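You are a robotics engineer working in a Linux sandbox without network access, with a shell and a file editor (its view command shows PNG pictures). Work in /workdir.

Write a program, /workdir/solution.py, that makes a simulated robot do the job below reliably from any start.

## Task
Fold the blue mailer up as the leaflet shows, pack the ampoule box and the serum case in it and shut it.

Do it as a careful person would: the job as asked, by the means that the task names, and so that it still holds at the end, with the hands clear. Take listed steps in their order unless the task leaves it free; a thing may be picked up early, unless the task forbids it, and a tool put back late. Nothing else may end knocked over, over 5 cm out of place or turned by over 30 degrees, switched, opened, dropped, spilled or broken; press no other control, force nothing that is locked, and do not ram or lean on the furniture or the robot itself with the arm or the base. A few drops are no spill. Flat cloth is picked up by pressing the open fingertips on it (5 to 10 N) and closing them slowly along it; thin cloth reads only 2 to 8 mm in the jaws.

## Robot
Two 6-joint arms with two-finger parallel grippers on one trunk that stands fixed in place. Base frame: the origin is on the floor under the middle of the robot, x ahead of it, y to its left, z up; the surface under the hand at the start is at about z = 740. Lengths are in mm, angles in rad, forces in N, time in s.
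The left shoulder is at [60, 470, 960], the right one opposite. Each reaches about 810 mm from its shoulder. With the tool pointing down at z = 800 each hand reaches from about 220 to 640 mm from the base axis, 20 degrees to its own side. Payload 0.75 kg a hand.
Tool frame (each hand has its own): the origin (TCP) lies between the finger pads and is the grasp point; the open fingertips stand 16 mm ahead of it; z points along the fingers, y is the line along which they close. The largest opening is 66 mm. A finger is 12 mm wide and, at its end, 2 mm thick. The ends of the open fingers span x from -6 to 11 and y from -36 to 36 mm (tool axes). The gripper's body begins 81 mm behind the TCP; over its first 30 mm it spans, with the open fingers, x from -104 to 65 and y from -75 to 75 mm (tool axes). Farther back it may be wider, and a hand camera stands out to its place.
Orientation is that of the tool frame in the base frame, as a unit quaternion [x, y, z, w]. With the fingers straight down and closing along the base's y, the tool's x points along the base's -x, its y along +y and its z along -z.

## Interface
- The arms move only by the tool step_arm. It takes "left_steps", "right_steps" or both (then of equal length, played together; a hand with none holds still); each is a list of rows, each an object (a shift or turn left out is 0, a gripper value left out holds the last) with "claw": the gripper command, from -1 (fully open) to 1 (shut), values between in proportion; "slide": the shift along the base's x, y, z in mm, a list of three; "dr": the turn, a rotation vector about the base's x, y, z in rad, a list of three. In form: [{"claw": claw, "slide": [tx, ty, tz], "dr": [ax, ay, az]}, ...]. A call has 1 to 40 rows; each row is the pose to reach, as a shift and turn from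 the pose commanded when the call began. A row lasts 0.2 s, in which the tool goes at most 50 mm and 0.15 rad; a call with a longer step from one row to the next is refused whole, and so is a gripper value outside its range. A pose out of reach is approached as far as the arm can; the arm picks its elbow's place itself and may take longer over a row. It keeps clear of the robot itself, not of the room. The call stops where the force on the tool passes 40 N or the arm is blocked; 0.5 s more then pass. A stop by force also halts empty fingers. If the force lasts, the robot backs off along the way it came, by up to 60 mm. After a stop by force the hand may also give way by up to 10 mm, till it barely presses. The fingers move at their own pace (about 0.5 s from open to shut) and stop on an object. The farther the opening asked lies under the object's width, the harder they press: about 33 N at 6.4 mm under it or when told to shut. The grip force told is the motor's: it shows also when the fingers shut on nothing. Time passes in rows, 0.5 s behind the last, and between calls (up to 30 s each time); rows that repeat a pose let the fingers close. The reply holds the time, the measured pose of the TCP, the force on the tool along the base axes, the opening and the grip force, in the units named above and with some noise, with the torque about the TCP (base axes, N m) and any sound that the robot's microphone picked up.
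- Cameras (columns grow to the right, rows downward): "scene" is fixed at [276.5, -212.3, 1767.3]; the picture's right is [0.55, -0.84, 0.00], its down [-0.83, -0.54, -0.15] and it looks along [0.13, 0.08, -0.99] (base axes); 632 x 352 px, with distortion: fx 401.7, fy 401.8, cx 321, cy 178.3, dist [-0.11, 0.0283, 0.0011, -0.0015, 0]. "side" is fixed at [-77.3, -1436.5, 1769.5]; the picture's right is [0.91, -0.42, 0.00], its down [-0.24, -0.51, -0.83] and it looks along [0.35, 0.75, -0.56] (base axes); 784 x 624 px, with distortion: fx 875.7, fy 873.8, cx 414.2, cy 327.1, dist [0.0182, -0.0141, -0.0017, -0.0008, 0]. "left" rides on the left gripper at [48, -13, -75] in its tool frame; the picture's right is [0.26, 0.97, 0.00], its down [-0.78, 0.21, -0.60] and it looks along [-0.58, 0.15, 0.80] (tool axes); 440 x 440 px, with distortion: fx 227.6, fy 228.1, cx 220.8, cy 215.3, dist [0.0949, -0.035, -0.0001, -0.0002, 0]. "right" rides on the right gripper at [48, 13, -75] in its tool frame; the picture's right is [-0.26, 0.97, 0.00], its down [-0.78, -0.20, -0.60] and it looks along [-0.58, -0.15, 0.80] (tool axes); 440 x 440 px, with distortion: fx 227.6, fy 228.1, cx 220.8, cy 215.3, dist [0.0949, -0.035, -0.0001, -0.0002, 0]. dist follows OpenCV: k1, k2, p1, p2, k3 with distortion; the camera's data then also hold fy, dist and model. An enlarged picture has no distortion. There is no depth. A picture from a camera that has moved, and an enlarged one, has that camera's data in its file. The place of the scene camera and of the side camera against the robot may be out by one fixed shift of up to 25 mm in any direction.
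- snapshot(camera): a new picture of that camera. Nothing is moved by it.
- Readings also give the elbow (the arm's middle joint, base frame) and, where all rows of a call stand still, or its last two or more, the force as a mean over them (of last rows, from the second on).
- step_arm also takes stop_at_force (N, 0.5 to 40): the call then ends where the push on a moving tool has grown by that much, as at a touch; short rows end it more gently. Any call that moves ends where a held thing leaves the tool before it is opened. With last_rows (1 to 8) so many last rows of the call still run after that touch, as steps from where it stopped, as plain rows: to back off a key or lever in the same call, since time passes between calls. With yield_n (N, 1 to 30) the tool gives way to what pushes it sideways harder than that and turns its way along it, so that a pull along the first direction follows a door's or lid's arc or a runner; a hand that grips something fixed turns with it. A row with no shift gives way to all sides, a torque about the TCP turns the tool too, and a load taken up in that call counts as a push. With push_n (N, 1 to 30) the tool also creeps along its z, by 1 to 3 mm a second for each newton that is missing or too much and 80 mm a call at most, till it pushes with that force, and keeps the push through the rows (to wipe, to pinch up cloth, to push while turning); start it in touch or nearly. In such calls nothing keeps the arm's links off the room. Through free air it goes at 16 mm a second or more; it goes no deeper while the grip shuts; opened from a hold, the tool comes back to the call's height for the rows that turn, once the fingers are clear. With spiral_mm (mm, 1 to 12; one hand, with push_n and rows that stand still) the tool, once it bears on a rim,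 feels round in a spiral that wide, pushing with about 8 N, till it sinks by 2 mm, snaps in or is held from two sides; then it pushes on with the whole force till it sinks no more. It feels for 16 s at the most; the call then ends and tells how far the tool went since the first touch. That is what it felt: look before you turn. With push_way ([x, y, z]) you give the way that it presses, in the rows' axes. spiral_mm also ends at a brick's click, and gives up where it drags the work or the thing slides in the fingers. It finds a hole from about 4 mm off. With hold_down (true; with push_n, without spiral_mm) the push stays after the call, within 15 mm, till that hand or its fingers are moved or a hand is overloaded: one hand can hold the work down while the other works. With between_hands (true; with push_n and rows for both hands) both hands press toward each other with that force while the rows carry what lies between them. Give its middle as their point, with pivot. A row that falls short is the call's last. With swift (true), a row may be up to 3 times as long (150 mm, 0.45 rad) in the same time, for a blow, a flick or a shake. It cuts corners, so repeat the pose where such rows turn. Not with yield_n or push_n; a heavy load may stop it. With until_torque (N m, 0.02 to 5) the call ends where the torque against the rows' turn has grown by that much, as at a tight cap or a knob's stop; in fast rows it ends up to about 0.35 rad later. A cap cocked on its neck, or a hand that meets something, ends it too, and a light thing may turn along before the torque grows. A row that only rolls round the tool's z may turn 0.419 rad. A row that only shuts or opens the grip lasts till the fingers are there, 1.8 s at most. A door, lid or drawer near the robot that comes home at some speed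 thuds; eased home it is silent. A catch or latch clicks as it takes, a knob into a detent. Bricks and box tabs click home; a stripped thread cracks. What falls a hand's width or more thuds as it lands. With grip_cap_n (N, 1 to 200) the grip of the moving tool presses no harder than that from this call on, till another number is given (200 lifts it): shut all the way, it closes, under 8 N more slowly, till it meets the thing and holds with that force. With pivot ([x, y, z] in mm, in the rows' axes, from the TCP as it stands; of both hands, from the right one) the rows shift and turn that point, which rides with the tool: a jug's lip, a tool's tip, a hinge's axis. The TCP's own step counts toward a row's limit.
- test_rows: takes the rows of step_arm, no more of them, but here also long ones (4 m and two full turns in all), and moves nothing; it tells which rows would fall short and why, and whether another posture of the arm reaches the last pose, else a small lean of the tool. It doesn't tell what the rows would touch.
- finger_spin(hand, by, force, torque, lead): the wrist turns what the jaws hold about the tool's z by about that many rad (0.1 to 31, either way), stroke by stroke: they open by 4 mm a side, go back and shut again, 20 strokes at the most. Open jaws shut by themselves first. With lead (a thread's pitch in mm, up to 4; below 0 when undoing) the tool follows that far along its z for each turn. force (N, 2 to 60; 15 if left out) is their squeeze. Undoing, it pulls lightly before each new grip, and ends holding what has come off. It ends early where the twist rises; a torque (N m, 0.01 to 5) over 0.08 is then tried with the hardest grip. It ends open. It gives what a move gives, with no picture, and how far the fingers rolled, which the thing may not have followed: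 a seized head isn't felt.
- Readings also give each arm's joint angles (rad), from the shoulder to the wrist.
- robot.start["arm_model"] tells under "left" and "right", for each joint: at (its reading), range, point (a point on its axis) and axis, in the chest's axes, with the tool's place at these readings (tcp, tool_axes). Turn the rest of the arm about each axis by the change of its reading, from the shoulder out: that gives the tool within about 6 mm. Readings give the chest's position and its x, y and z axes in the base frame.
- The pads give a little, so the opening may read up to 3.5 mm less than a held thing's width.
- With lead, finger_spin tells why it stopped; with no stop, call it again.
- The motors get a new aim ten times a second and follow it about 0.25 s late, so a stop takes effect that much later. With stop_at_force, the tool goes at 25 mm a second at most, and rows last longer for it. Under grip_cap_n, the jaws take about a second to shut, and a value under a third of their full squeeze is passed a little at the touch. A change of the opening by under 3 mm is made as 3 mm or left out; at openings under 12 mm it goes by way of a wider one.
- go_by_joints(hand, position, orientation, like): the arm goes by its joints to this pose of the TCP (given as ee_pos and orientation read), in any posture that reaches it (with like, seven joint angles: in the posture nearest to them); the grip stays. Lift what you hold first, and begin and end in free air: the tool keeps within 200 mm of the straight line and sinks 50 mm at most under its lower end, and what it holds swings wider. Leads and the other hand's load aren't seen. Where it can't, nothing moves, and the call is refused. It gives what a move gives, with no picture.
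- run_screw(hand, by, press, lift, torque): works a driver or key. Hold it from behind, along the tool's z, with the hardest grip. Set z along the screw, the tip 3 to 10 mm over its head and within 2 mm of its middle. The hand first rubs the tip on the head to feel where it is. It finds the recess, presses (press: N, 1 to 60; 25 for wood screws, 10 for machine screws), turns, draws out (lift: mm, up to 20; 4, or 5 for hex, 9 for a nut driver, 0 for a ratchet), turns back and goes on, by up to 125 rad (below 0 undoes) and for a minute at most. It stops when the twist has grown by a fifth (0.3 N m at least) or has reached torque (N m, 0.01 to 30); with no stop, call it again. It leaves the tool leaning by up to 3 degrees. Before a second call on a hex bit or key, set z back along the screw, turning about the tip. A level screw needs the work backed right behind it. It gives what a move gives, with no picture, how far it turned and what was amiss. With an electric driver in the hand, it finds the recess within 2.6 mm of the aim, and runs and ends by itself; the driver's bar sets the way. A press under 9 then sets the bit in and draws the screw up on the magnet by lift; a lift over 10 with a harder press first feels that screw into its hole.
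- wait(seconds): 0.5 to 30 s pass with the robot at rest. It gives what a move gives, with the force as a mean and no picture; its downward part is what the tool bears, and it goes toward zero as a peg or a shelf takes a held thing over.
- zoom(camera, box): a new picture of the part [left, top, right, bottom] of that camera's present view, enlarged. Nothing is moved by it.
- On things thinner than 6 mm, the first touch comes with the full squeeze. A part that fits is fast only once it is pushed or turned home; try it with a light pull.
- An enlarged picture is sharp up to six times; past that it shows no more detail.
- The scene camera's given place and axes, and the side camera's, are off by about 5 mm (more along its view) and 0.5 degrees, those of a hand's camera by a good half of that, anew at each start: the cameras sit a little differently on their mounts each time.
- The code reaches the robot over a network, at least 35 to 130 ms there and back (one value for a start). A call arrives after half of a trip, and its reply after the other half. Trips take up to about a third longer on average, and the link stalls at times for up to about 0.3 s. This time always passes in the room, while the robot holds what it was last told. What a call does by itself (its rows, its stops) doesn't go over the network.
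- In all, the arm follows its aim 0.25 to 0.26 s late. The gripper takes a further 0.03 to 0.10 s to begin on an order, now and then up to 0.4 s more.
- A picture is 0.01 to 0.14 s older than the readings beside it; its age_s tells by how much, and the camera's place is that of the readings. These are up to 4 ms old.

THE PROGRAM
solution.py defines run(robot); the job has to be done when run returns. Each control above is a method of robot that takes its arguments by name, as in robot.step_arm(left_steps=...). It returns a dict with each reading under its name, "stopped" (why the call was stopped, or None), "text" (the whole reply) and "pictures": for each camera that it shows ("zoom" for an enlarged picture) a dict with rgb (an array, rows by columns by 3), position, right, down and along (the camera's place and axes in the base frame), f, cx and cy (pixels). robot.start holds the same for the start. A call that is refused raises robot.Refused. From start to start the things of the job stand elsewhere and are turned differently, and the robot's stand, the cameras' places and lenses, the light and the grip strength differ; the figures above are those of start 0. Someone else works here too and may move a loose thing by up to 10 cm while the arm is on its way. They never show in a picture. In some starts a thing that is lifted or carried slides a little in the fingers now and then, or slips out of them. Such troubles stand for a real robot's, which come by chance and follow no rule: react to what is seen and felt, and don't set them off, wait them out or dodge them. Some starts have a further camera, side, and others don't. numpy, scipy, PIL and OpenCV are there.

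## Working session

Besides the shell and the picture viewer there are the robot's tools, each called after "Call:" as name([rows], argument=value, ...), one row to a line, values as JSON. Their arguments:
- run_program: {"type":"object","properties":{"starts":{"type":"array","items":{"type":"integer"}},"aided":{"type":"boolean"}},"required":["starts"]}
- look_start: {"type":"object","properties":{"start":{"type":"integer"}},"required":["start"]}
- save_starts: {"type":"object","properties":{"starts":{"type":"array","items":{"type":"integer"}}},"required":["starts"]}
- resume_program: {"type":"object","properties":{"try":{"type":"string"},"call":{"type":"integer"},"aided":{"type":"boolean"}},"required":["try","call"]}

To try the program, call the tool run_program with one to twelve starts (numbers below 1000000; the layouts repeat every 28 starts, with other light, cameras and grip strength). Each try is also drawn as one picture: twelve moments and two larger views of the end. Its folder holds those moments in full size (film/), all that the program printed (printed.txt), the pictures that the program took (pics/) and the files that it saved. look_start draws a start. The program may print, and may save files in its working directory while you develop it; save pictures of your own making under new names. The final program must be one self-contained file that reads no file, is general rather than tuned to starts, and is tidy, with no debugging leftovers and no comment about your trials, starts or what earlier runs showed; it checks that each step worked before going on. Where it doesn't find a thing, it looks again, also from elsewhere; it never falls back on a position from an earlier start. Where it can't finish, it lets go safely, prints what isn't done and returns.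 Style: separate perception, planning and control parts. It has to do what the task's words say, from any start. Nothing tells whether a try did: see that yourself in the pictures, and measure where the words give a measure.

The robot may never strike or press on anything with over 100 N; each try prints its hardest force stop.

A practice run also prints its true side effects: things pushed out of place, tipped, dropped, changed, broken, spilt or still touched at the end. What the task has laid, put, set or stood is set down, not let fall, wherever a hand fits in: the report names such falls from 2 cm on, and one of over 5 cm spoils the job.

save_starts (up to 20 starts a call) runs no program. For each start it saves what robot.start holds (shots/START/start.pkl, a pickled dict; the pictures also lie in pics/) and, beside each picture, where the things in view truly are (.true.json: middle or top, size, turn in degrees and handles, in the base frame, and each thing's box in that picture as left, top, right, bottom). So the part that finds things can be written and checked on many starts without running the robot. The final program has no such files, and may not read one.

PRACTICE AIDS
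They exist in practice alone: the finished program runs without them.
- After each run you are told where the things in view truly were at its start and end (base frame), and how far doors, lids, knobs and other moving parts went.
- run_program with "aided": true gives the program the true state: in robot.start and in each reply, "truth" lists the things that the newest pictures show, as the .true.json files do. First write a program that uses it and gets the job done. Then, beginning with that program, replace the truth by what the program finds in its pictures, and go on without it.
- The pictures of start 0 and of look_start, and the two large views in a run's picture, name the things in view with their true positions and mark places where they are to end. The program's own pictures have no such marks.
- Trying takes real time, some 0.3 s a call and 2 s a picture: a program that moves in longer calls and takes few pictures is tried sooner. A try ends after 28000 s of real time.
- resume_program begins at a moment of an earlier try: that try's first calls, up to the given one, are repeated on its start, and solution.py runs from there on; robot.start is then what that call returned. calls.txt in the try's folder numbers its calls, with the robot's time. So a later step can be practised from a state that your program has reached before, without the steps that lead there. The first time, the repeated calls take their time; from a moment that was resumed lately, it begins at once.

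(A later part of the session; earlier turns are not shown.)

Call:
run_program(starts=[56,57,58,59,61,63,66,68,70,74,79,90], aided=false)

```text
start 56: the program ran to its end; ended at 2085 s after 877 calls; force stops 3, the hardest at 40 N; side effects: none; picture: runs/081_start56/film.png
truly, at the start (base frame, mm): blue mailer middle [371.0, -151.0, 741.0], turned -114.0 degrees; ampoule box middle [436.0, 139.0, 749.0], turned 101.0 degrees; blue mailer inside top [374.0, -153.0, 743.0], turned -114.0 degrees; serum case middle [310.0, -441.0, 749.0], turned 141.0 degrees; blue mailer right back ear middle [405.0, -293.0, 741.0], turned to 0.0 degrees (shut 90.0, open 0.0); blue mailer right inner wall middle [294.0, -326.0, 741.0], turned to 0.0 degrees (shut 90.0, open 0.0); blue mailer right wall top middle [307.0, -296.0, 741.0], turned to 0.0 degrees (shut 90.0, open 0.0); blue mailer right outer wall middle [321.0, -265.0, 741.0], turned to -0.0 degrees (shut 90.0, open 0.0); blue mailer right lid wing middle [492.0, -318.0, 741.0], turned to 0.0 degrees (shut 90.0, open 0.0); blue mailer left front ear middle [336.0, -9.0, 741.0], turned to -0.0 degrees (shut 90.0, open 0.0); blue mailer front wall middle [289.0, -115.0, 741.0], turned to 0.0 degrees (shut 90.0, open 0.0); blue mailer left outer wall middle [420.0, -37.0, 741.0], turned to -0.0 degrees (shut 90.0, open 0.0); blue mailer back wall middle [453.0, -187.0, 741.0], turned to -0.0 degrees (shut 90.0, open 0.0); blue mailer right front ear middle [243.0, -222.0, 741.0], turned to -0.0 degrees (shut 90.0, open 0.0); blue mailer left wall top middle [434.0, -6.0, 741.0], turned to 0.0 degrees (shut 90.0, open 0.0); blue mailer left inner wall middle [447.0, 24.0, 741.0], turned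 to 0.0 degrees (shut 90.0, open 0.0)
truly, at the end (base frame, mm): blue mailer middle [389.0, -63.0, 741.0], turned -79.0 degrees; ampoule box middle [556.0, 244.0, 749.0], turned -135.0 degrees; blue mailer inside top [393.0, -63.0, 743.0], turned -79.0 degrees; serum case middle [310.0, -441.0, 749.0], turned 141.0 degrees; scrap tray middle [360.0, 410.0, 755.0], turned -90.0 degrees; element middle [310.0, 555.0, 762.0], turned -90.0 degrees; clogged element middle [460.0, 560.0, 762.0], turned -90.0 degrees; blue mailer right inner wall middle [415.0, -192.0, 794.0], turned to 63.4 degrees (shut 90.0, open 0.0); blue mailer right wall top middle [419.0, -211.0, 769.0], turned to 45.5 degrees (shut 90.0, open 0.0); blue mailer right front ear middle [363.0, -169.0, 778.0], turned to 71.3 degrees (shut 90.0, open 0.0); blue mailer right outer wall middle [413.0, -183.0, 754.0], turned to 23.4 degrees (shut 90.0, open 0.0); blue mailer right lid wing middle [526.0, -143.0, 845.0], turned to -2.3 degrees (shut 90.0, open 0.0); blue mailer right back ear middle [459.0, -149.0, 779.0], turned to 72.9 degrees (shut 90.0, open 0.0); blue mailer left inner wall middle [352.0, 123.0, 749.0], turned to 5.2 degrees (shut 90.0, open 0.0); blue mailer left lid wing middle [485.0, 62.0, 845.0], turned to -0.1 degrees (shut 90.0, open 0.0); blue mailer front wall middle [321.0, -77.0, 770.0], turned to 68.4 degrees (shut 90.0, open 0.0)
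truly, parts that move: blue mailer right back ear turns from 90 (shut) to 0 (open) degrees: 0 at the start, -0.8 to 142.8 on the way, 72.9 at the end; blue mailer right inner wall turns from 90 (shut) to 0 (open) degrees: 0 at the start, 0 to 116.2 on the way, 63.4 at the end; blue mailer right wall top turns from 90 (shut) to 0 (open) degrees: 0 at the start, 0 to 97 on the way, 45.5 at the end; blue mailer right outer wall turns from 90 (shut) to 0 (open) degrees: -0 at the start, -0.1 to 100.4 on the way, 23.4 at the end; blue mailer right lid wing turns from 90 (shut) to 0 (open) degrees: 0 at the start, -5.7 to 33.5 on the way, -2.3 at the end; blue mailer left front ear turns from 90 (shut) to 0 (open) degrees: -0 at the start, -0 to 147.3 on the way, 75.7 at the end; blue mailer front wall turns from 90 (shut) to 0 (open) degrees: 0 at the start, 0 to 134 on the way, 68.4 at the end; blue mailer left outer wall turns from 90 (shut) to 0 (open) degrees: -0 at the start, -2.3 to 4.6 on the way, 0 at the end
Stopped while folding the right wall: the right hand cannot reach where it has to.
Not done: folding the right wall; folding the left wall; packing the ampoule box; packing the serum case; folding the lid's flaps; shutting the lid.

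start 57: the program ran to its end; ended at 1574 s after 724 calls; force stops 0; side effects: none; picture: runs/081_start57/film.png
truly, at the start (base frame, mm): blue mailer middle [380.0, -159.0, 741.0], turned -94.0 degrees; ampoule box middle [359.0, 198.0, 749.0], turned 43.0 degrees; blue mailer inside top [384.0, -160.0, 743.0], turned -94.0 degrees; serum case middle [412.0, -496.0, 749.0], turned 93.0 degrees; blue mailer left front ear middle [299.0, -38.0, 741.0], turned to -0.0 degrees (shut 90.0, open 0.0); blue mailer left outer wall middle [388.0, -36.0, 741.0], turned to -0.0 degrees (shut 90.0, open 0.0); blue mailer left wall top middle [390.0, -2.0, 741.0], turned to 0.0 degrees (shut 90.0, open 0.0); blue mailer left inner wall middle [392.0, 31.0, 741.0], turned to 0.0 degrees (shut 90.0, open 0.0); blue mailer front wall middle [291.0, -154.0, 741.0], turned to 0.0 degrees (shut 90.0, open 0.0); blue mailer left back ear middle [475.0, -49.0, 741.0], turned to 0.0 degrees (shut 90.0, open 0.0); blue mailer back wall middle [469.0, -165.0, 741.0], turned to -0.0 degrees (shut 90.0, open 0.0); blue mailer right front ear middle [284.0, -269.0, 741.0], turned to -0.0 degrees (shut 90.0, open 0.0); blue mailer right inner wall middle [367.0, -350.0, 741.0], turned to 0.0 degrees (shut 90.0, open 0.0); blue mailer right outer wall middle [372.0, -283.0, 741.0], turned to -0.0 degrees (shut 90.0, open 0.0); blue mailer left lid wing middle [565.0, -67.0, 741.0], turned to 0.0 degrees (shut 90.0, open 0.0); blue mailer right wall top middle [369.0, -317.0, 741.0], turned to 0.0 degrees (shut 90.0, open 0.0)
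truly, at the end (base frame, mm): blue mailer middle [368.0, -55.0, 742.0], turned -96.0 degrees; ampoule box middle [378.0, -15.0, 752.0], turned -9.0 degrees; blue mailer inside top [372.0, -56.0, 743.0], turned -96.0 degrees; serum case middle [371.0, -83.0, 752.0], turned 174.0 degrees; scrap tray middle [360.0, 410.0, 755.0], turned -90.0 degrees; element middle [310.0, 555.0, 762.0], turned -90.0 degrees; clogged element middle [460.0, 560.0, 762.0], turned -90.0 degrees; blue mailer right wall top middle [359.0, -145.0, 802.0], turned to 94.6 degrees (shut 90.0, open 0.0); blue mailer right outer wall middle [359.0, -148.0, 772.0], turned to 89.6 degrees (shut 90.0, open 0.0); blue mailer right front ear middle [326.0, -142.0, 771.0], turned to 89.5 degrees (shut 90.0, open 0.0); blue mailer right back ear middle [391.0, -148.0, 770.0], turned to 89.5 degrees (shut 90.0, open 0.0); blue mailer right inner wall middle [359.0, -141.0, 772.0], turned to 84.7 degrees (shut 90.0, open 0.0); blue mailer right lid wing middle [360.0, -137.0, 778.0], turned to 91.0 degrees (shut 90.0, open 0.0); blue mailer lid middle [368.0, -55.0, 800.0], turned to 91.3 degrees (shut 90.0, open 0.0); blue mailer left wall top middle [376.0, 34.0, 802.0], turned to 94.9 degrees (shut 90.0, open 0.0)
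truly, parts that move: blue mailer left front ear turns from 90 (shut) to 0 (open) degrees: -0 at the start, -1.9 to 154.5 on the way, 89.5 at the end; blue mailer left outer wall turns from 90 (shut) to 0 (open) degrees: -0 at the start, -1.5 to 90.4 on the way, 89.6 at the end; blue mailer left wall top turns from 90 (shut) to 0 (open) degrees: 0 at the start, -0.8 to 99.5 on the way, 94.9 at the end; blue mailer left inner wall turns from 90 (shut) to 0 (open) degrees: 0 at the start, 0 to 109.9 on the way, 84.4 at the end; blue mailer front wall turns from 90 (shut) to 0 (open) degrees: 0 at the start, 0 to 135.7 on the way, 89.4 at the end; blue mailer left back ear turns from 90 (shut) to 0 (open) degrees: 0 at the start, -1.3 to 161 on the way, 89.5 at the end; blue mailer back wall turns from 90 (shut) to 0 (open) degrees: -0 at the start, -0 to 91.3 on the way, 91 at the end; blue mailer right front ear turns from 90 (shut) to 0 (open) degrees: -0 at the start, -1.9 to 143.1 on the way, 89.5 at the end
The mailer is folded, packed and shut.

start 58: the program ran to its end; ended at 1528 s after 723 calls; force stops 2, the hardest at 40 N; side effects: trial box flap is still touched; picture: runs/081_start58/film.png
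truly, at the start (base frame, mm): blue mailer middle [336.0, -222.0, 741.0], turned -57.0 degrees; ampoule box middle [390.0, 78.0, 749.0], turned -21.0 degrees; blue mailer inside top [339.0, -220.0, 743.0], turned -57.0 degrees; serum case middle [243.0, -462.0, 749.0], turned 47.0 degrees; blue mailer left inner wall middle [233.0, -61.0, 741.0], turned to 0.0 degrees (shut 90.0, open 0.0); blue mailer left wall top middle [251.0, -89.0, 741.0], turned to 0.0 degrees (shut 90.0, open 0.0); blue mailer left back ear middle [348.0, -77.0, 741.0], turned to 0.0 degrees (shut 90.0, open 0.0); blue mailer left outer wall middle [269.0, -118.0, 741.0], turned to -0.0 degrees (shut 90.0, open 0.0); blue mailer right front ear middle [324.0, -368.0, 741.0], turned to -0.0 degrees (shut 90.0, open 0.0); blue mailer left lid wing middle [430.0, -38.0, 741.0], turned to 0.0 degrees (shut 90.0, open 0.0); blue mailer front wall middle [261.0, -270.0, 741.0], turned to 0.0 degrees (shut 90.0, open 0.0); blue mailer right outer wall middle [402.0, -327.0, 741.0], turned to -0.0 degrees (shut 90.0, open 0.0); blue mailer left front ear middle [199.0, -172.0, 741.0], turned to -0.0 degrees (shut 90.0, open 0.0); blue mailer right wall top middle [421.0, -355.0, 741.0], turned to 0.0 degrees (shut 90.0, open 0.0); blue mailer back wall middle [411.0, -174.0, 741.0], turned to -0.0 degrees (shut 90.0, open 0.0); blue mailer right inner wall middle [439.0, -383.0, 741.0], turned to 0.0 degrees (shut 90.0, open 0.0)
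truly, at the end (base frame, mm): blue mailer middle [289.0, 431.0, 913.0], turned 88.0 degrees; ampoule box middle [283.0, 404.0, 927.0], turned 177.0 degrees; blue mailer inside top [285.0, 431.0, 915.0], turned 88.0 degrees; serum case middle [243.0, -462.0, 749.0], turned 47.0 degrees; blue mailer front wall middle [351.0, 431.0, 935.0], turned to 89.7 degrees (shut 90.0, open 0.0); blue mailer lid middle [245.0, 447.0, 1038.0], turned to -1.4 degrees (shut 90.0, open 0.0); blue mailer left wall top middle [294.0, 348.0, 983.0], turned to 94.4 degrees (shut 90.0, open 0.0); blue mailer tuck flap middle [277.0, 454.0, 1103.0], turned to 64.7 degrees (shut 90.0, open 0.0); blue mailer left front ear middle [322.0, 343.0, 948.0], turned to 89.5 degrees (shut 90.0, open 0.0); blue mailer left inner wall middle [289.0, 349.0, 953.0], turned to 84.9 degrees (shut 90.0, open 0.0); blue mailer left outer wall middle [289.0, 342.0, 954.0], turned to 89.6 degrees (shut 90.0, open 0.0); blue mailer back wall middle [234.0, 438.0, 951.0], turned to 89.6 degrees (shut 90.0, open 0.0); blue mailer right wall top middle [301.0, 527.0, 962.0], turned to 93.8 degrees (shut 90.0, open 0.0); blue mailer left back ear middle [256.0, 347.0, 957.0], turned to 89.5 degrees (shut 90.0, open 0.0); blue mailer right inner wall middle [296.0, 520.0, 933.0], turned to 85.5 degrees (shut 90.0, open 0.0); blue mailer left lid wing middle [241.0, 344.0, 1051.0], turned to 0.1 degrees (shut 90.0, open 0.0)
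truly, parts that move: blue mailer left inner wall turns from 90 (shut) to 0 (open) degrees: 0 at the start, 0 to 110.4 on the way, 84.9 at the end; blue mailer left wall top turns from 90 (shut) to 0 (open) degrees: 0 at the start, -0.7 to 99.4 on the way, 94.4 at the end; blue mailer left back ear turns from 90 (shut) to 0 (open) degrees: 0 at the start, -0.5 to 153.5 on the way, 89.5 at the end; blue mailer left outer wall turns from 90 (shut) to 0 (open) degrees: -0 at the start, -1.5 to 90.4 on the way, 89.6 at the end; blue mailer right front ear turns from 90 (shut) to 0 (open) degrees: -0 at the start, -1 to 141.9 on the way, 89.5 at the end; blue mailer left lid wing turns from 90 (shut) to 0 (open) degrees: 0 at the start, 0 to 0.2 on the way, 0.1 at the end; blue mailer front wall turns from 90 (shut) to 0 (open) degrees: 0 at the start, 0 to 134.6 on the way, 89.7 at the end; blue mailer right outer wall turns from 90 (shut) to 0 (open) degrees: -0 at the start, -0.1 to 103.6 on the way, 89.6 at the end
Stopped while packing the ampoule box: the mailer is not clearly seen.
Not done: packing the ampoule box; packing the serum case; folding the lid's flaps; shutting the lid.

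start 59: the program ran to its end; ended at 1895 s after 836 calls; force stops 7, the hardest at 59 N; side effects: none; picture: runs/081_start59/film.png
truly, at the start (base frame, mm): blue mailer middle [347.0, -172.0, 741.0], turned -93.0 degrees; ampoule box middle [290.0, 148.0, 749.0], turned -17.0 degrees; blue mailer inside top [351.0, -172.0, 743.0], turned -93.0 degrees; serum case middle [419.0, -503.0, 749.0], turned -91.0 degrees; blue mailer right inner wall middle [337.0, -363.0, 741.0], turned to 0.0 degrees (shut 90.0, open 0.0); blue mailer right wall top middle [339.0, -330.0, 741.0], turned to 0.0 degrees (shut 90.0, open 0.0); blue mailer right outer wall middle [340.0, -296.0, 741.0], turned to -0.0 degrees (shut 90.0, open 0.0); blue mailer right front ear middle [253.0, -283.0, 741.0], turned to -0.0 degrees (shut 90.0, open 0.0); blue mailer right back ear middle [429.0, -293.0, 741.0], turned to 0.0 degrees (shut 90.0, open 0.0); blue mailer left front ear middle [265.0, -51.0, 741.0], turned to -0.0 degrees (shut 90.0, open 0.0); blue mailer left wall top middle [356.0, -15.0, 741.0], turned to 0.0 degrees (shut 90.0, open 0.0); blue mailer left inner wall middle [357.0, 19.0, 741.0], turned to 0.0 degrees (shut 90.0, open 0.0); blue mailer left outer wall middle [354.0, -48.0, 741.0], turned to -0.0 degrees (shut 90.0, open 0.0); blue mailer right lid wing middle [520.0, -286.0, 741.0], turned to 0.0 degrees (shut 90.0, open 0.0); blue mailer front wall middle [258.0, -167.0, 741.0], turned to 0.0 degrees (shut 90.0, open 0.0); blue mailer left back ear middle [441.0, -61.0, 741.0], turned to 0.0 degrees (shut 90.0, open 0.0)
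truly, at the end (base frame, mm): blue mailer middle [374.0, -59.0, 741.0], turned -88.0 degrees; ampoule box middle [548.0, 246.0, 749.0], turned -135.0 degrees; blue mailer inside top [378.0, -59.0, 743.0], turned -88.0 degrees; serum case middle [419.0, -503.0, 749.0], turned -91.0 degrees; scrap tray middle [360.0, 410.0, 755.0], turned -90.0 degrees; element middle [310.0, 555.0, 762.0], turned -90.0 degrees; blue mailer right inner wall middle [379.0, -241.0, 781.0], turned to 10.1 degrees (shut 90.0, open 0.0); clogged element middle [460.0, 560.0, 762.0], turned -90.0 degrees; blue mailer right wall top middle [378.0, -213.0, 763.0], turned to 5.5 degrees (shut 90.0, open 0.0); blue mailer right lid wing middle [495.0, -160.0, 845.0], turned to -2.1 degrees (shut 90.0, open 0.0); blue mailer right front ear middle [330.0, -158.0, 778.0], turned to 71.3 degrees (shut 90.0, open 0.0); blue mailer right outer wall middle [377.0, -181.0, 752.0], turned to 19.1 degrees (shut 90.0, open 0.0); blue mailer right back ear middle [428.0, -157.0, 779.0], turned to 68.6 degrees (shut 90.0, open 0.0); blue mailer left inner wall middle [368.0, 131.0, 749.0], turned to 12.3 degrees (shut 90.0, open 0.0); blue mailer left wall top middle [369.0, 99.0, 742.0], turned to 1.5 degrees (shut 90.0, open 0.0); blue mailer tuck flap middle [532.0, -54.0, 918.0], turned to 0.0 degrees (shut 90.0, open 0.0)
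truly, parts that move: blue mailer right inner wall turns from 90 (shut) to 0 (open) degrees: 0 at the start, 0 to 36.2 on the way, 10.1 at the end; blue mailer right wall top turns from 90 (shut) to 0 (open) degrees: 0 at the start, 0 to 22.4 on the way, 5.5 at the end; blue mailer right outer wall turns from 90 (shut) to 0 (open) degrees: -0 at the start, -0.1 to 101.6 on the way, 19.1 at the end; blue mailer right front ear turns from 90 (shut) to 0 (open) degrees: -0 at the start, -1.3 to 141.8 on the way, 71.3 at the end; blue mailer right back ear turns from 90 (shut) to 0 (open) degrees: 0 at the start, -1 to 143.2 on the way, 68.6 at the end; blue mailer left front ear turns from 90 (shut) to 0 (open) degrees: -0 at the start, -1.3 to 150.5 on the way, 77.2 at the end; blue mailer left wall top turns from 90 (shut) to 0 (open) degrees: 0 at the start, -3.4 to 13.3 on the way, 1.5 at the end; blue mailer left inner wall turns from 90 (shut) to 0 (open) degrees: 0 at the start, 0 to 44.1 on the way, 12.3 at the end
Stopped while folding the right wall: stopped in row 4 (right hand): the force on the tool passed its limit at 40 N (the readings are from after the stop); the commanded pose is now the measured one.
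Not done: folding the right wall; folding the left wall; packing the ampoule box; packing the serum case; folding the lid's flaps; shutting the lid.

start 61: the program ran to its end; ended at 1709 s after 786 calls; force stops 1, the hardest at 40 N; side effects: none; picture: runs/081_start61/film.png
truly, at the start (base frame, mm): blue mailer middle [320.0, -214.0, 741.0], turned -108.0 degrees; ampoule box middle [419.0, 75.0, 749.0], turned -22.0 degrees; blue mailer inside top [324.0, -215.0, 743.0], turned -108.0 degrees; serum case middle [373.0, -468.0, 749.0], turned 77.0 degrees; blue mailer left front ear middle [272.0, -77.0, 741.0], turned to -0.0 degrees (shut 90.0, open 0.0); blue mailer left inner wall middle [379.0, -32.0, 741.0], turned to 0.0 degrees (shut 90.0, open 0.0); blue mailer left wall top middle [368.0, -64.0, 741.0], turned to 0.0 degrees (shut 90.0, open 0.0); blue mailer left outer wall middle [358.0, -96.0, 741.0], turned to -0.0 degrees (shut 90.0, open 0.0); blue mailer front wall middle [235.0, -187.0, 741.0], turned to 0.0 degrees (shut 90.0, open 0.0); blue mailer left back ear middle [440.0, -130.0, 741.0], turned to 0.0 degrees (shut 90.0, open 0.0); blue mailer right back ear middle [369.0, -352.0, 741.0], turned to 0.0 degrees (shut 90.0, open 0.0); blue mailer right inner wall middle [262.0, -396.0, 741.0], turned to 0.0 degrees (shut 90.0, open 0.0); blue mailer right wall top middle [272.0, -365.0, 741.0], turned to 0.0 degrees (shut 90.0, open 0.0); blue mailer right outer wall middle [283.0, -332.0, 741.0], turned to -0.0 degrees (shut 90.0, open 0.0); blue mailer right lid wing middle [458.0, -368.0, 741.0], turned to 0.0 degrees (shut 90.0, open 0.0); blue mailer back wall middle [406.0, -242.0, 741.0], turned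 to -0.0 degrees (shut 90.0, open 0.0)
truly, at the end (base frame, mm): blue mailer middle [372.0, -65.0, 741.0], turned -95.0 degrees; ampoule box middle [384.0, -15.0, 752.0], turned -9.0 degrees; blue mailer inside top [376.0, -65.0, 743.0], turned -95.0 degrees; serum case middle [375.0, -84.0, 752.0], turned -4.0 degrees; element middle [260.0, 505.0, 762.0], turned -90.0 degrees; scrap tray middle [310.0, 360.0, 755.0], turned -90.0 degrees; clogged element middle [410.0, 510.0, 762.0], turned -90.0 degrees; blue mailer right wall top middle [364.0, -155.0, 802.0], turned to 93.3 degrees (shut 90.0, open 0.0); blue mailer right outer wall middle [364.0, -158.0, 772.0], turned to 89.6 degrees (shut 90.0, open 0.0); blue mailer right front ear middle [331.0, -152.0, 771.0], turned to 89.5 degrees (shut 90.0, open 0.0); blue mailer right lid wing middle [365.0, -146.0, 778.0], turned to 90.7 degrees (shut 90.0, open 0.0); blue mailer right inner wall middle [365.0, -151.0, 772.0], turned to 86.0 degrees (shut 90.0, open 0.0); blue mailer right back ear middle [396.0, -157.0, 770.0], turned to 89.5 degrees (shut 90.0, open 0.0); demister leaflet middle [659.0, 580.0, 873.0], turned -90.0 degrees; blue mailer lid middle [372.0, -65.0, 800.0], turned to 91.1 degrees (shut 90.0, open 0.0); blue mailer front wall middle [313.0, -60.0, 772.0], turned to 89.1 degrees (shut 90.0, open 0.0)
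truly, parts that move: blue mailer left front ear turns from 90 (shut) to 0 (open) degrees: -0 at the start, -0.1 to 150.6 on the way, 89.5 at the end; blue mailer left inner wall turns from 90 (shut) to 0 (open) degrees: 0 at the start, 0 to 111 on the way, 85 at the end; blue mailer left wall top turns from 90 (shut) to 0 (open) degrees: 0 at the start, -1.4 to 98.9 on the way, 94.2 at the end; blue mailer left outer wall turns from 90 (shut) to 0 (open) degrees: -0 at the start, -2.3 to 90.4 on the way, 89.6 at the end; blue mailer front wall turns from 90 (shut) to 0 (open) degrees: 0 at the start, 0 to 133.2 on the way, 89.1 at the end; blue mailer left back ear turns from 90 (shut) to 0 (open) degrees: 0 at the start, -0.6 to 151.4 on the way, 89.5 at the end; blue mailer right back ear turns from 90 (shut) to 0 (open) degrees: 0 at the start, -0.4 to 147.8 on the way, 89.5 at the end; blue mailer right inner wall turns from 90 (shut) to 0 (open) degrees: 0 at the start, 0 to 110.3 on the way, 86 at the end
The mailer is folded, packed and shut.

start 63: the program ran to its end; ended at 2231 s after 958 calls; force stops 4, the hardest at 43 N; side effects: none; picture: runs/081_start63/film.png
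truly, at the start (base frame, mm): blue mailer middle [385.0, -115.0, 741.0], turned -121.0 degrees; ampoule box middle [299.0, 147.0, 749.0], turned 164.0 degrees; blue mailer inside top [389.0, -117.0, 743.0], turned -121.0 degrees; serum case middle [404.0, -445.0, 749.0], turned -10.0 degrees; blue mailer left front ear middle [369.0, 30.0, 741.0], turned to -0.0 degrees (shut 90.0, open 0.0); blue mailer right inner wall middle [287.0, -279.0, 741.0], turned to 0.0 degrees (shut 90.0, open 0.0); blue mailer right back ear middle [402.0, -260.0, 741.0], turned to 0.0 degrees (shut 90.0, open 0.0); blue mailer right wall top middle [305.0, -251.0, 741.0], turned to 0.0 degrees (shut 90.0, open 0.0); blue mailer left outer wall middle [449.0, -8.0, 741.0], turned to -0.0 degrees (shut 90.0, open 0.0); blue mailer front wall middle [309.0, -69.0, 741.0], turned to 0.0 degrees (shut 90.0, open 0.0); blue mailer left wall top middle [466.0, 21.0, 741.0], turned to 0.0 degrees (shut 90.0, open 0.0); blue mailer right outer wall middle [322.0, -221.0, 741.0], turned to -0.0 degrees (shut 90.0, open 0.0); blue mailer left inner wall middle [483.0, 49.0, 741.0], turned to 0.0 degrees (shut 90.0, open 0.0); blue mailer right lid wing middle [485.0, -296.0, 741.0], turned to 0.0 degrees (shut 90.0, open 0.0); blue mailer left back ear middle [521.0, -60.0, 741.0], turned to 0.0 degrees (shut 90.0, open 0.0); blue mailer right front ear middle [250.0, -169.0, 741.0], turned to -0.0 degrees (shut 90.0, open 0.0)
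truly, at the end (base frame, mm): blue mailer middle [368.0, -67.0, 741.0], turned -91.0 degrees; ampoule box middle [375.0, -19.0, 752.0], turned -4.0 degrees; blue mailer inside top [372.0, -67.0, 743.0], turned -91.0 degrees; serum case middle [370.0, -87.0, 752.0], turned 180.0 degrees; scrap tray middle [360.0, 410.0, 755.0], turned -90.0 degrees; element middle [310.0, 555.0, 762.0], turned -90.0 degrees; clogged element middle [460.0, 560.0, 762.0], turned -90.0 degrees; blue mailer right wall top middle [366.0, -157.0, 802.0], turned to 93.5 degrees (shut 90.0, open 0.0); blue mailer right outer wall middle [366.0, -161.0, 772.0], turned to 89.6 degrees (shut 90.0, open 0.0); blue mailer right front ear middle [332.0, -156.0, 771.0], turned to 89.5 degrees (shut 90.0, open 0.0); blue mailer right lid wing middle [366.0, -149.0, 778.0], turned to 90.7 degrees (shut 90.0, open 0.0); blue mailer right inner wall middle [366.0, -153.0, 772.0], turned to 85.8 degrees (shut 90.0, open 0.0); blue mailer right back ear middle [398.0, -158.0, 770.0], turned to 89.5 degrees (shut 90.0, open 0.0); blue mailer lid middle [368.0, -67.0, 800.0], turned to 91.1 degrees (shut 90.0, open 0.0); blue mailer front wall middle [308.0, -66.0, 772.0], turned to 89.1 degrees (shut 90.0, open 0.0); blue mailer tuck flap middle [311.0, -66.0, 771.0], turned to 88.5 degrees (shut 90.0, open 0.0)
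truly, parts that move: blue mailer left front ear turns from 90 (shut) to 0 (open) degrees: -0 at the start, -0.7 to 149.4 on the way, 89.5 at the end; blue mailer right inner wall turns from 90 (shut) to 0 (open) degrees: 0 at the start, -1.4 to 108.4 on the way, 85.8 at the end; blue mailer right back ear turns from 90 (shut) to 0 (open) degrees: 0 at the start, -0.5 to 146 on the way, 89.5 at the end; blue mailer right wall top turns from 90 (shut) to 0 (open) degrees: 0 at the start, 0 to 98.6 on the way, 93.5 at the end; blue mailer left outer wall turns from 90 (shut) to 0 (open) degrees: -0 at the start, -2 to 90.4 on the way, 89.6 at the end; blue mailer front wall turns from 90 (shut) to 0 (open) degrees: 0 at the start, 0 to 134.4 on the way, 89.1 at the end; blue mailer left wall top turns from 90 (shut) to 0 (open) degrees: 0 at the start, -1.8 to 98.8 on the way, 93.4 at the end; blue mailer right outer wall turns from 90 (shut) to 0 (open) degrees: -0 at the start, -0.1 to 102.6 on the way, 89.6 at the end
The mailer is folded, packed and shut.

start 66: the program ran to its end; ended at 1698 s after 751 calls; force stops 0; side effects: none; picture: runs/081_start66/film.png
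truly, at the start (base frame, mm): blue mailer middle [352.0, -152.0, 741.0], turned -123.0 degrees; ampoule box middle [391.0, 184.0, 749.0], turned -124.0 degrees; blue mailer inside top [355.0, -155.0, 743.0], turned -123.0 degrees; serum case middle [310.0, -488.0, 749.0], turned -152.0 degrees; blue mailer left front ear middle [340.0, -7.0, 741.0], turned to -0.0 degrees (shut 90.0, open 0.0); blue mailer front wall middle [277.0, -104.0, 741.0], turned to 0.0 degrees (shut 90.0, open 0.0); blue mailer left outer wall middle [419.0, -48.0, 741.0], turned to -0.0 degrees (shut 90.0, open 0.0); blue mailer left wall top middle [437.0, -19.0, 741.0], turned to 0.0 degrees (shut 90.0, open 0.0); blue mailer left inner wall middle [455.0, 9.0, 741.0], turned to 0.0 degrees (shut 90.0, open 0.0); blue mailer right lid wing middle [446.0, -337.0, 741.0], turned to 0.0 degrees (shut 90.0, open 0.0); blue mailer right front ear middle [215.0, -203.0, 741.0], turned to -0.0 degrees (shut 90.0, open 0.0); blue mailer right back ear middle [364.0, -298.0, 741.0], turned to 0.0 degrees (shut 90.0, open 0.0); blue mailer left back ear middle [489.0, -102.0, 741.0], turned to 0.0 degrees (shut 90.0, open 0.0); blue mailer right inner wall middle [249.0, -314.0, 741.0], turned to 0.0 degrees (shut 90.0, open 0.0); blue mailer back wall middle [428.0, -201.0, 741.0], turned to -0.0 degrees (shut 90.0, open 0.0); blue mailer right wall top middle [267.0, -285.0, 741.0], turned to 0.0 degrees (shut 90.0, open 0.0)
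truly, at the end (base frame, mm): blue mailer middle [361.0, -53.0, 741.0], turned -92.0 degrees; ampoule box middle [368.0, -12.0, 752.0], turned 177.0 degrees; blue mailer inside top [365.0, -53.0, 743.0], turned -92.0 degrees; serum case middle [364.0, -83.0, 752.0], turned -1.0 degrees; element middle [260.0, 505.0, 762.0], turned -90.0 degrees; scrap tray middle [310.0, 360.0, 755.0], turned -90.0 degrees; clogged element middle [410.0, 510.0, 762.0], turned -90.0 degrees; blue mailer right wall top middle [358.0, -143.0, 802.0], turned to 92.5 degrees (shut 90.0, open 0.0); blue mailer right outer wall middle [358.0, -146.0, 772.0], turned to 89.6 degrees (shut 90.0, open 0.0); blue mailer right front ear middle [325.0, -142.0, 771.0], turned to 89.5 degrees (shut 90.0, open 0.0); blue mailer right inner wall middle [358.0, -139.0, 772.0], turned to 86.8 degrees (shut 90.0, open 0.0); blue mailer right lid wing middle [359.0, -133.0, 778.0], turned to 93.1 degrees (shut 90.0, open 0.0); blue mailer right back ear middle [390.0, -144.0, 770.0], turned to 89.5 degrees (shut 90.0, open 0.0); demister leaflet middle [659.0, 580.0, 873.0], turned -90.0 degrees; blue mailer lid middle [361.0, -53.0, 800.0], turned to 91.2 degrees (shut 90.0, open 0.0); blue mailer left wall top middle [364.0, 38.0, 802.0], turned to 94.7 degrees (shut 90.0, open 0.0)
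truly, parts that move: blue mailer left front ear turns from 90 (shut) to 0 (open) degrees: -0 at the start, -1.8 to 154 on the way, 89.5 at the end; blue mailer front wall turns from 90 (shut) to 0 (open) degrees: 0 at the start, 0 to 135.8 on the way, 89.3 at the end; blue mailer left outer wall turns from 90 (shut) to 0 (open) degrees: -0 at the start, -1.8 to 90.4 on the way, 89.6 at the end; blue mailer left wall top turns from 90 (shut) to 0 (open) degrees: 0 at the start, -2.1 to 98.7 on the way, 94.7 at the end; blue mailer left inner wall turns from 90 (shut) to 0 (open) degrees: 0 at the start, 0 to 108.7 on the way, 84.5 at the end; blue mailer right lid wing turns from 90 (shut) to 0 (open) degrees: 0 at the start, -6.3 to 172 on the way, 93.1 at the end; blue mailer right front ear turns from 90 (shut) to 0 (open) degrees: -0 at the start, -1.7 to 140.9 on the way, 89.5 at the end; blue mailer right back ear turns from 90 (shut) to 0 (open) degrees: 0 at the start, -0.9 to 141.6 on the way, 89.5 at the end
The mailer is folded, packed and shut.

start 68: the program ran to its end; ended at 2294 s after 1028 calls; force stops 3, the hardest at 40 N; side effects: none; picture: runs/081_start68/film.png
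truly, at the start (base frame, mm): blue mailer middle [369.0, -140.0, 741.0], turned -109.0 degrees; ampoule box middle [396.0, 194.0, 749.0], turned -37.0 degrees; blue mailer inside top [373.0, -141.0, 743.0], turned -109.0 degrees; serum case middle [448.0, -485.0, 749.0], turned 6.0 degrees; blue mailer left front ear middle [325.0, -1.0, 741.0], turned to -0.0 degrees (shut 90.0, open 0.0); blue mailer left wall top middle [422.0, 9.0, 741.0], turned to 0.0 degrees (shut 90.0, open 0.0); blue mailer left outer wall middle [410.0, -23.0, 741.0], turned to -0.0 degrees (shut 90.0, open 0.0); blue mailer left inner wall middle [433.0, 40.0, 741.0], turned to 0.0 degrees (shut 90.0, open 0.0); blue mailer right inner wall middle [305.0, -320.0, 741.0], turned to 0.0 degrees (shut 90.0, open 0.0); blue mailer right back ear middle [414.0, -279.0, 741.0], turned to 0.0 degrees (shut 90.0, open 0.0); blue mailer right wall top middle [316.0, -289.0, 741.0], turned to 0.0 degrees (shut 90.0, open 0.0); blue mailer front wall middle [285.0, -110.0, 741.0], turned to 0.0 degrees (shut 90.0, open 0.0); blue mailer right outer wall middle [328.0, -257.0, 741.0], turned to -0.0 degrees (shut 90.0, open 0.0); blue mailer right lid wing middle [502.0, -298.0, 741.0], turned to 0.0 degrees (shut 90.0, open 0.0); blue mailer left back ear middle [491.0, -60.0, 741.0], turned to 0.0 degrees (shut 90.0, open 0.0); blue mailer back wall middle [454.0, -170.0, 741.0], turned to -0.0 degrees (shut 90.0, open 0.0)
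truly, at the end (base frame, mm): blue mailer middle [364.0, -56.0, 742.0], turned -93.0 degrees; ampoule box middle [374.0, -10.0, 752.0], turned 177.0 degrees; blue mailer inside top [368.0, -56.0, 743.0], turned -93.0 degrees; serum case middle [371.0, -79.0, 752.0], turned 176.0 degrees; scrap tray middle [360.0, 410.0, 755.0], turned -90.0 degrees; element middle [310.0, 555.0, 762.0], turned -90.0 degrees; clogged element middle [460.0, 560.0, 762.0], turned -90.0 degrees; blue mailer right wall top middle [359.0, -146.0, 802.0], turned to 93.0 degrees (shut 90.0, open 0.0); blue mailer right outer wall middle [359.0, -149.0, 772.0], turned to 89.6 degrees (shut 90.0, open 0.0); blue mailer right front ear middle [326.0, -144.0, 771.0], turned to 89.5 degrees (shut 90.0, open 0.0); blue mailer right inner wall middle [359.0, -142.0, 772.0], turned to 86.3 degrees (shut 90.0, open 0.0); blue mailer right lid wing middle [360.0, -138.0, 778.0], turned to 90.6 degrees (shut 90.0, open 0.0); blue mailer right back ear middle [391.0, -148.0, 770.0], turned to 89.5 degrees (shut 90.0, open 0.0); blue mailer lid middle [365.0, -56.0, 800.0], turned to 91.1 degrees (shut 90.0, open 0.0); blue mailer left wall top middle [370.0, 34.0, 802.0], turned to 94.9 degrees (shut 90.0, open 0.0)
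truly, parts that move: blue mailer left front ear turns from 90 (shut) to 0 (open) degrees: -0 at the start, -0.1 to 149.2 on the way, 89.5 at the end; blue mailer left wall top turns from 90 (shut) to 0 (open) degrees: 0 at the start, -0.6 to 99.1 on the way, 94.9 at the end; blue mailer left outer wall turns from 90 (shut) to 0 (open) degrees: -0 at the start, -2.1 to 90.4 on the way, 89.6 at the end; blue mailer left inner wall turns from 90 (shut) to 0 (open) degrees: 0 at the start, 0 to 109.6 on the way, 84.3 at the end; blue mailer right inner wall turns from 90 (shut) to 0 (open) degrees: 0 at the start, 0 to 111.5 on the way, 86.3 at the end; blue mailer right back ear turns from 90 (shut) to 0 (open) degrees: 0 at the start, -1 to 144.5 on the way, 89.5 at the end; blue mailer right wall top turns from 90 (shut) to 0 (open) degrees: 0 at the start, 0 to 99.5 on the way, 93 at the end; blue mailer front wall turns from 90 (shut) to 0 (open) degrees: 0 at the start, 0 to 133 on the way, 89.1 at the end
The mailer is folded, packed and shut.

start 70: the program ran to its end; ended at 1627 s after 751 calls; force stops 0; side effects: none; picture: runs/081_start70/film.png
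truly, at the start (base frame, mm): blue mailer middle [338.0, -189.0, 741.0], turned -68.0 degrees; ampoule box middle [461.0, 130.0, 749.0], turned 145.0 degrees; blue mailer inside top [342.0, -187.0, 743.0], turned -68.0 degrees; serum case middle [390.0, -493.0, 749.0], turned 45.0 degrees; blue mailer left wall top middle [280.0, -42.0, 741.0], turned to 0.0 degrees (shut 90.0, open 0.0); blue mailer left inner wall middle [267.0, -11.0, 741.0], turned to 0.0 degrees (shut 90.0, open 0.0); blue mailer left outer wall middle [292.0, -74.0, 741.0], turned to -0.0 degrees (shut 90.0, open 0.0); blue mailer left back ear middle [377.0, -48.0, 741.0], turned to 0.0 degrees (shut 90.0, open 0.0); blue mailer left front ear middle [213.0, -114.0, 741.0], turned to -0.0 degrees (shut 90.0, open 0.0); blue mailer right front ear middle [299.0, -329.0, 741.0], turned to -0.0 degrees (shut 90.0, open 0.0); blue mailer left lid wing middle [465.0, -26.0, 741.0], turned to 0.0 degrees (shut 90.0, open 0.0); blue mailer back wall middle [421.0, -156.0, 741.0], turned to -0.0 degrees (shut 90.0, open 0.0); blue mailer right wall top middle [397.0, -335.0, 741.0], turned to 0.0 degrees (shut 90.0, open 0.0); blue mailer right inner wall middle [409.0, -366.0, 741.0], turned to 0.0 degrees (shut 90.0, open 0.0); blue mailer right outer wall middle [384.0, -304.0, 741.0], turned to -0.0 degrees (shut 90.0, open 0.0); blue mailer front wall middle [255.0, -222.0, 741.0], turned to 0.0 degrees (shut 90.0, open 0.0)
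truly, at the end (base frame, mm): blue mailer middle [374.0, -61.0, 741.0], turned -94.0 degrees; ampoule box middle [385.0, -22.0, 752.0], turned -5.0 degrees; blue mailer inside top [378.0, -61.0, 743.0], turned -94.0 degrees; serum case middle [380.0, -92.0, 752.0], turned -3.0 degrees; scrap tray middle [360.0, 410.0, 755.0], turned -90.0 degrees; element middle [310.0, 555.0, 762.0], turned -90.0 degrees; clogged element middle [460.0, 560.0, 762.0], turned -90.0 degrees; blue mailer right wall top middle [368.0, -151.0, 802.0], turned to 94.6 degrees (shut 90.0, open 0.0); blue mailer right outer wall middle [368.0, -154.0, 772.0], turned to 89.6 degrees (shut 90.0, open 0.0); blue mailer right front ear middle [335.0, -149.0, 771.0], turned to 89.5 degrees (shut 90.0, open 0.0); blue mailer right inner wall middle [368.0, -147.0, 772.0], turned to 84.8 degrees (shut 90.0, open 0.0); blue mailer right lid wing middle [369.0, -142.0, 778.0], turned to 92.5 degrees (shut 90.0, open 0.0); blue mailer right back ear middle [400.0, -153.0, 770.0], turned to 89.5 degrees (shut 90.0, open 0.0); blue mailer lid middle [375.0, -61.0, 800.0], turned to 91.2 degrees (shut 90.0, open 0.0); blue mailer left wall top middle [381.0, 29.0, 802.0], turned to 94.4 degrees (shut 90.0, open 0.0)
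truly, parts that move: blue mailer left wall top turns from 90 (shut) to 0 (open) degrees: 0 at the start, -2.7 to 97.4 on the way, 94.4 at the end; blue mailer left inner wall turns from 90 (shut) to 0 (open) degrees: 0 at the start, 0 to 108.5 on the way, 84.9 at the end; blue mailer left outer wall turns from 90 (shut) to 0 (open) degrees: -0 at the start, -1.9 to 90.5 on the way, 89.6 at the end; blue mailer left back ear turns from 90 (shut) to 0 (open) degrees: 0 at the start, -0.5 to 150 on the way, 89.5 at the end; blue mailer left front ear turns from 90 (shut) to 0 (open) degrees: -0 at the start, -2.1 to 146.5 on the way, 89.5 at the end; blue mailer right front ear turns from 90 (shut) to 0 (open) degrees: -0 at the start, -2.1 to 143.7 on the way, 89.5 at the end; blue mailer left lid wing turns from 90 (shut) to 0 (open) degrees: 0 at the start, -0.5 to 172 on the way, 90.7 at the end; blue mailer back wall turns from 90 (shut) to 0 (open) degrees: -0 at the start, -0 to 91.3 on the way, 91.1 at the end
The mailer is folded, packed and shut.

start 74: the program ran to its end; ended at 1524 s after 675 calls; force stops 0; side effects: none; picture: runs/081_start74/film.png
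truly, at the start (base frame, mm): blue mailer middle [339.0, -180.0, 741.0], turned -58.0 degrees; ampoule box middle [484.0, 132.0, 749.0], turned -66.0 degrees; blue mailer inside top [342.0, -178.0, 743.0], turned -58.0 degrees; serum case middle [387.0, -462.0, 749.0], turned 38.0 degrees; clogged element middle [460.0, 560.0, 762.0], turned -90.0 degrees; element middle [310.0, 555.0, 762.0], turned -90.0 degrees; scrap tray middle [360.0, 410.0, 755.0], turned -90.0 degrees; blue mailer right inner wall middle [440.0, -342.0, 741.0], turned to 0.0 degrees (shut 90.0, open 0.0); blue mailer right wall top middle [423.0, -313.0, 741.0], turned to 0.0 degrees (shut 90.0, open 0.0); blue mailer right front ear middle [326.0, -325.0, 741.0], turned to -0.0 degrees (shut 90.0, open 0.0); filter dome middle [500.0, 850.0, 790.0], turned -90.0 degrees; blue mailer right outer wall middle [405.0, -285.0, 741.0], turned to -0.0 degrees (shut 90.0, open 0.0); demister leaflet middle [709.0, 630.0, 873.0], turned -90.0 degrees; clamp plate middle [390.0, 870.0, 747.0], turned -90.0 degrees; blue mailer right back ear middle [475.0, -231.0, 741.0], turned to 0.0 degrees (shut 90.0, open 0.0); blue mailer front wall middle [263.0, -227.0, 741.0], turned to 0.0 degrees (shut 90.0, open 0.0)
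truly, at the end (base frame, mm): blue mailer middle [368.0, -66.0, 741.0], turned -92.0 degrees; ampoule box middle [376.0, -19.0, 752.0], turned -3.0 degrees; blue mailer inside top [372.0, -66.0, 743.0], turned -92.0 degrees; serum case middle [373.0, -88.0, 752.0], turned 179.0 degrees; scrap tray middle [360.0, 410.0, 755.0], turned -90.0 degrees; element middle [310.0, 555.0, 762.0], turned -90.0 degrees; clogged element middle [460.0, 560.0, 762.0], turned -90.0 degrees; blue mailer right wall top middle [365.0, -156.0, 802.0], turned to 93.7 degrees (shut 90.0, open 0.0); blue mailer right outer wall middle [365.0, -160.0, 772.0], turned to 89.6 degrees (shut 90.0, open 0.0); blue mailer right front ear middle [332.0, -155.0, 771.0], turned to 89.5 degrees (shut 90.0, open 0.0); blue mailer right inner wall middle [365.0, -153.0, 772.0], turned to 85.6 degrees (shut 90.0, open 0.0); blue mailer right lid wing middle [366.0, -148.0, 778.0], turned to 91.3 degrees (shut 90.0, open 0.0); blue mailer right back ear middle [397.0, -157.0, 770.0], turned to 89.5 degrees (shut 90.0, open 0.0); blue mailer lid middle [368.0, -66.0, 800.0], turned to 91.1 degrees (shut 90.0, open 0.0); blue mailer front wall middle [309.0, -64.0, 772.0], turned to 89.1 degrees (shut 90.0, open 0.0); blue mailer tuck flap middle [312.0, -64.0, 771.0], turned to 88.5 degrees (shut 90.0, open 0.0)
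truly, parts that move: blue mailer right inner wall turns from 90 (shut) to 0 (open) degrees: 0 at the start, 0 to 109.8 on the way, 85.6 at the end; blue mailer right wall top turns from 90 (shut) to 0 (open) degrees: 0 at the start, 0 to 99.7 on the way, 93.7 at the end; blue mailer right front ear turns from 90 (shut) to 0 (open) degrees: -0 at the start, -1.3 to 144.9 on the way, 89.5 at the end; blue mailer right outer wall turns from 90 (shut) to 0 (open) degrees: -0 at the start, -0.1 to 101.7 on the way, 89.6 at the end; blue mailer right back ear turns from 90 (shut) to 0 (open) degrees: 0 at the start, -1.1 to 145.5 on the way, 89.5 at the end; blue mailer front wall turns from 90 (shut) to 0 (open) degrees: 0 at the start, 0 to 135.4 on the way, 89.1 at the end; blue mailer back wall turns from 90 (shut) to 0 (open) degrees: -0 at the start, -0 to 91.3 on the way, 91.2 at the end; blue mailer right lid wing turns from 90 (shut) to 0 (open) degrees: 0 at the start, -6 to 172 on the way, 91.3 at the end
The mailer is folded, packed and shut.

start 79: the program ran to its end; ended at 437 s after 237 calls; force stops 0; side effects: none; picture: runs/081_start79/film.png
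truly, at the start (base frame, mm): blue mailer middle [330.0, -168.0, 741.0], turned -83.0 degrees; ampoule box middle [418.0, 161.0, 749.0], turned -40.0 degrees; blue mailer inside top [334.0, -168.0, 743.0], turned -83.0 degrees; serum case middle [371.0, -475.0, 749.0], turned 88.0 degrees; blue mailer left inner wall middle [307.0, 22.0, 741.0], turned to 0.0 degrees (shut 90.0, open 0.0); blue mailer left wall top middle [311.0, -11.0, 741.0], turned to 0.0 degrees (shut 90.0, open 0.0); blue mailer left outer wall middle [315.0, -45.0, 741.0], turned to -0.0 degrees (shut 90.0, open 0.0); blue mailer left back ear middle [404.0, -42.0, 741.0], turned to 0.0 degrees (shut 90.0, open 0.0); blue mailer left front ear middle [229.0, -64.0, 741.0], turned to -0.0 degrees (shut 90.0, open 0.0); blue mailer left lid wing middle [495.0, -43.0, 741.0], turned to 0.0 degrees (shut 90.0, open 0.0); blue mailer right outer wall middle [345.0, -291.0, 741.0], turned to -0.0 degrees (shut 90.0, open 0.0); blue mailer right wall top middle [350.0, -325.0, 741.0], turned to 0.0 degrees (shut 90.0, open 0.0); blue mailer right front ear middle [257.0, -294.0, 741.0], turned to -0.0 degrees (shut 90.0, open 0.0); blue mailer right inner wall middle [354.0, -358.0, 741.0], turned to 0.0 degrees (shut 90.0, open 0.0); blue mailer back wall middle [419.0, -157.0, 741.0], turned to -0.0 degrees (shut 90.0, open 0.0); blue mailer right back ear middle [432.0, -273.0, 741.0], turned to 0.0 degrees (shut 90.0, open 0.0)
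truly, at the end (base frame, mm): blue mailer middle [310.0, -71.0, 741.0], turned -89.0 degrees; ampoule box middle [542.0, 249.0, 749.0], turned -134.0 degrees; blue mailer inside top [314.0, -71.0, 743.0], turned -89.0 degrees; serum case middle [371.0, -475.0, 749.0], turned 88.0 degrees; scrap tray middle [360.0, 410.0, 755.0], turned -90.0 degrees; element middle [310.0, 555.0, 762.0], turned -90.0 degrees; clogged element middle [460.0, 560.0, 762.0], turned -90.0 degrees; blue mailer right inner wall middle [312.0, -262.0, 742.0], turned to 0.0 degrees (shut 90.0, open 0.0); blue mailer right wall top middle [312.0, -229.0, 742.0], turned to 0.1 degrees (shut 90.0, open 0.0); blue mailer right outer wall middle [311.0, -195.0, 742.0], turned to 0.1 degrees (shut 90.0, open 0.0); blue mailer right back ear middle [399.0, -186.0, 742.0], turned to 0.1 degrees (shut 90.0, open 0.0); blue mailer right front ear middle [223.0, -189.0, 742.0], turned to 0.1 degrees (shut 90.0, open 0.0); blue mailer right lid wing middle [489.0, -173.0, 742.0], turned to 0.1 degrees (shut 90.0, open 0.0); blue mailer left inner wall middle [307.0, 118.0, 752.0], turned to 14.3 degrees (shut 90.0, open 0.0); blue mailer left wall top middle [307.0, 87.0, 742.0], turned to 4.3 degrees (shut 90.0, open 0.0)
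truly, parts that move: blue mailer left inner wall turns from 90 (shut) to 0 (open) degrees: 0 at the start, 0 to 39.7 on the way, 14.3 at the end; blue mailer left wall top turns from 90 (shut) to 0 (open) degrees: 0 at the start, 0 to 20 on the way, 4.3 at the end; blue mailer left outer wall turns from 90 (shut) to 0 (open) degrees: -0 at the start, -0.1 to 2.4 on the way, 0 at the end; blue mailer left back ear turns from 90 (shut) to 0 (open) degrees: 0 at the start, 0 to 0 on the way, 0 at the end; blue mailer left front ear turns from 90 (shut) to 0 (open) degrees: -0 at the start, -0 to -0 on the way, 0 at the end; blue mailer left lid wing turns from 90 (shut) to 0 (open) degrees: 0 at the start, 0 to 0.1 on the way, 0.1 at the end; blue mailer right outer wall turns from 90 (shut) to 0 (open) degrees: -0 at the start, -0.1 to 1.1 on the way, 0.1 at the end; blue mailer right wall top turns from 90 (shut) to 0 (open) degrees: 0 at the start, -0.1 to 1.4 on the way, 0.1 at the end
Stopped while easing the side flaps: it did not come out right.
Not done: easing the side flaps; raising the back wall; folding the front wall; folding the back wall; folding the ears in; folding the right wall; folding the left wall; packing the ampoule box; packing the serum case; folding the lid's flaps; shutting the lid.

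start 90: the program ran to its end; ended at 1701 s after 783 calls; force stops 0; side effects: none; picture: runs/081_start90/film.png
truly, at the start (base frame, mm): blue mailer middle [376.0, -97.0, 741.0], turned -110.0 degrees; ampoule box middle [589.0, 214.0, 749.0], turned 48.0 degrees; blue mailer inside top [380.0, -98.0, 743.0], turned -110.0 degrees; serum case middle [449.0, -469.0, 749.0], turned -168.0 degrees; blue mailer left front ear middle [332.0, 42.0, 741.0], turned to -0.0 degrees (shut 90.0, open 0.0); blue mailer left wall top middle [429.0, 52.0, 741.0], turned to 0.0 degrees (shut 90.0, open 0.0); blue mailer left outer wall middle [418.0, 20.0, 741.0], turned to -0.0 degrees (shut 90.0, open 0.0); blue mailer left inner wall middle [440.0, 83.0, 741.0], turned to 0.0 degrees (shut 90.0, open 0.0); blue mailer right back ear middle [421.0, -236.0, 741.0], turned to 0.0 degrees (shut 90.0, open 0.0); blue mailer right lid wing middle [510.0, -255.0, 741.0], turned to 0.0 degrees (shut 90.0, open 0.0); blue mailer right inner wall middle [312.0, -277.0, 741.0], turned to 0.0 degrees (shut 90.0, open 0.0); blue mailer front wall middle [292.0, -67.0, 741.0], turned to 0.0 degrees (shut 90.0, open 0.0); blue mailer right wall top middle [324.0, -246.0, 741.0], turned to 0.0 degrees (shut 90.0, open 0.0); blue mailer right outer wall middle [335.0, -214.0, 741.0], turned to -0.0 degrees (shut 90.0, open 0.0); blue mailer left back ear middle [498.0, -17.0, 741.0], turned to 0.0 degrees (shut 90.0, open 0.0); blue mailer back wall middle [461.0, -127.0, 741.0], turned to -0.0 degrees (shut 90.0, open 0.0)
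truly, at the end (base frame, mm): blue mailer middle [359.0, -48.0, 742.0], turned -94.0 degrees; ampoule box middle [369.0, -8.0, 752.0], turned -8.0 degrees; blue mailer inside top [363.0, -48.0, 743.0], turned -94.0 degrees; serum case middle [363.0, -76.0, 752.0], turned -3.0 degrees; scrap tray middle [410.0, 460.0, 755.0], turned -90.0 degrees; element middle [360.0, 605.0, 762.0], turned -90.0 degrees; blue mailer right wall top middle [353.0, -138.0, 802.0], turned to 94.0 degrees (shut 90.0, open 0.0); clogged element middle [510.0, 610.0, 762.0], turned -90.0 degrees; blue mailer right outer wall middle [352.0, -141.0, 772.0], turned to 89.6 degrees (shut 90.0, open 0.0); blue mailer right front ear middle [319.0, -136.0, 771.0], turned to 89.5 degrees (shut 90.0, open 0.0); blue mailer right inner wall middle [353.0, -134.0, 772.0], turned to 85.3 degrees (shut 90.0, open 0.0); blue mailer right back ear middle [385.0, -140.0, 770.0], turned to 89.5 degrees (shut 90.0, open 0.0); blue mailer right lid wing middle [353.0, -129.0, 778.0], turned to 91.5 degrees (shut 90.0, open 0.0); blue mailer lid middle [359.0, -48.0, 800.0], turned to 91.1 degrees (shut 90.0, open 0.0); blue mailer left wall top middle [365.0, 42.0, 802.0], turned to 94.9 degrees (shut 90.0, open 0.0)
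truly, parts that move: blue mailer left front ear turns from 90 (shut) to 0 (open) degrees: -0 at the start, -2.5 to 150.4 on the way, 89.5 at the end; blue mailer left wall top turns from 90 (shut) to 0 (open) degrees: 0 at the start, -2.1 to 98.8 on the way, 94.9 at the end; blue mailer left outer wall turns from 90 (shut) to 0 (open) degrees: -0 at the start, -1.7 to 90.4 on the way, 89.6 at the end; blue mailer left inner wall turns from 90 (shut) to 0 (open) degrees: 0 at the start, 0 to 109.9 on the way, 84.3 at the end; blue mailer right back ear turns from 90 (shut) to 0 (open) degrees: 0 at the start, -1.3 to 148.9 on the way, 89.5 at the end; blue mailer right lid wing turns from 90 (shut) to 0 (open) degrees: 0 at the start, -6.3 to 172 on the way, 91.5 at the end; blue mailer right inner wall turns from 90 (shut) to 0 (open) degrees: 0 at the start, 0 to 109.7 on the way, 85.3 at the end; blue mailer front wall turns from 90 (shut) to 0 (open) degrees: 0 at the start, 0 to 136.3 on the way, 89.1 at the end
The mailer is folded, packed and shut.
```

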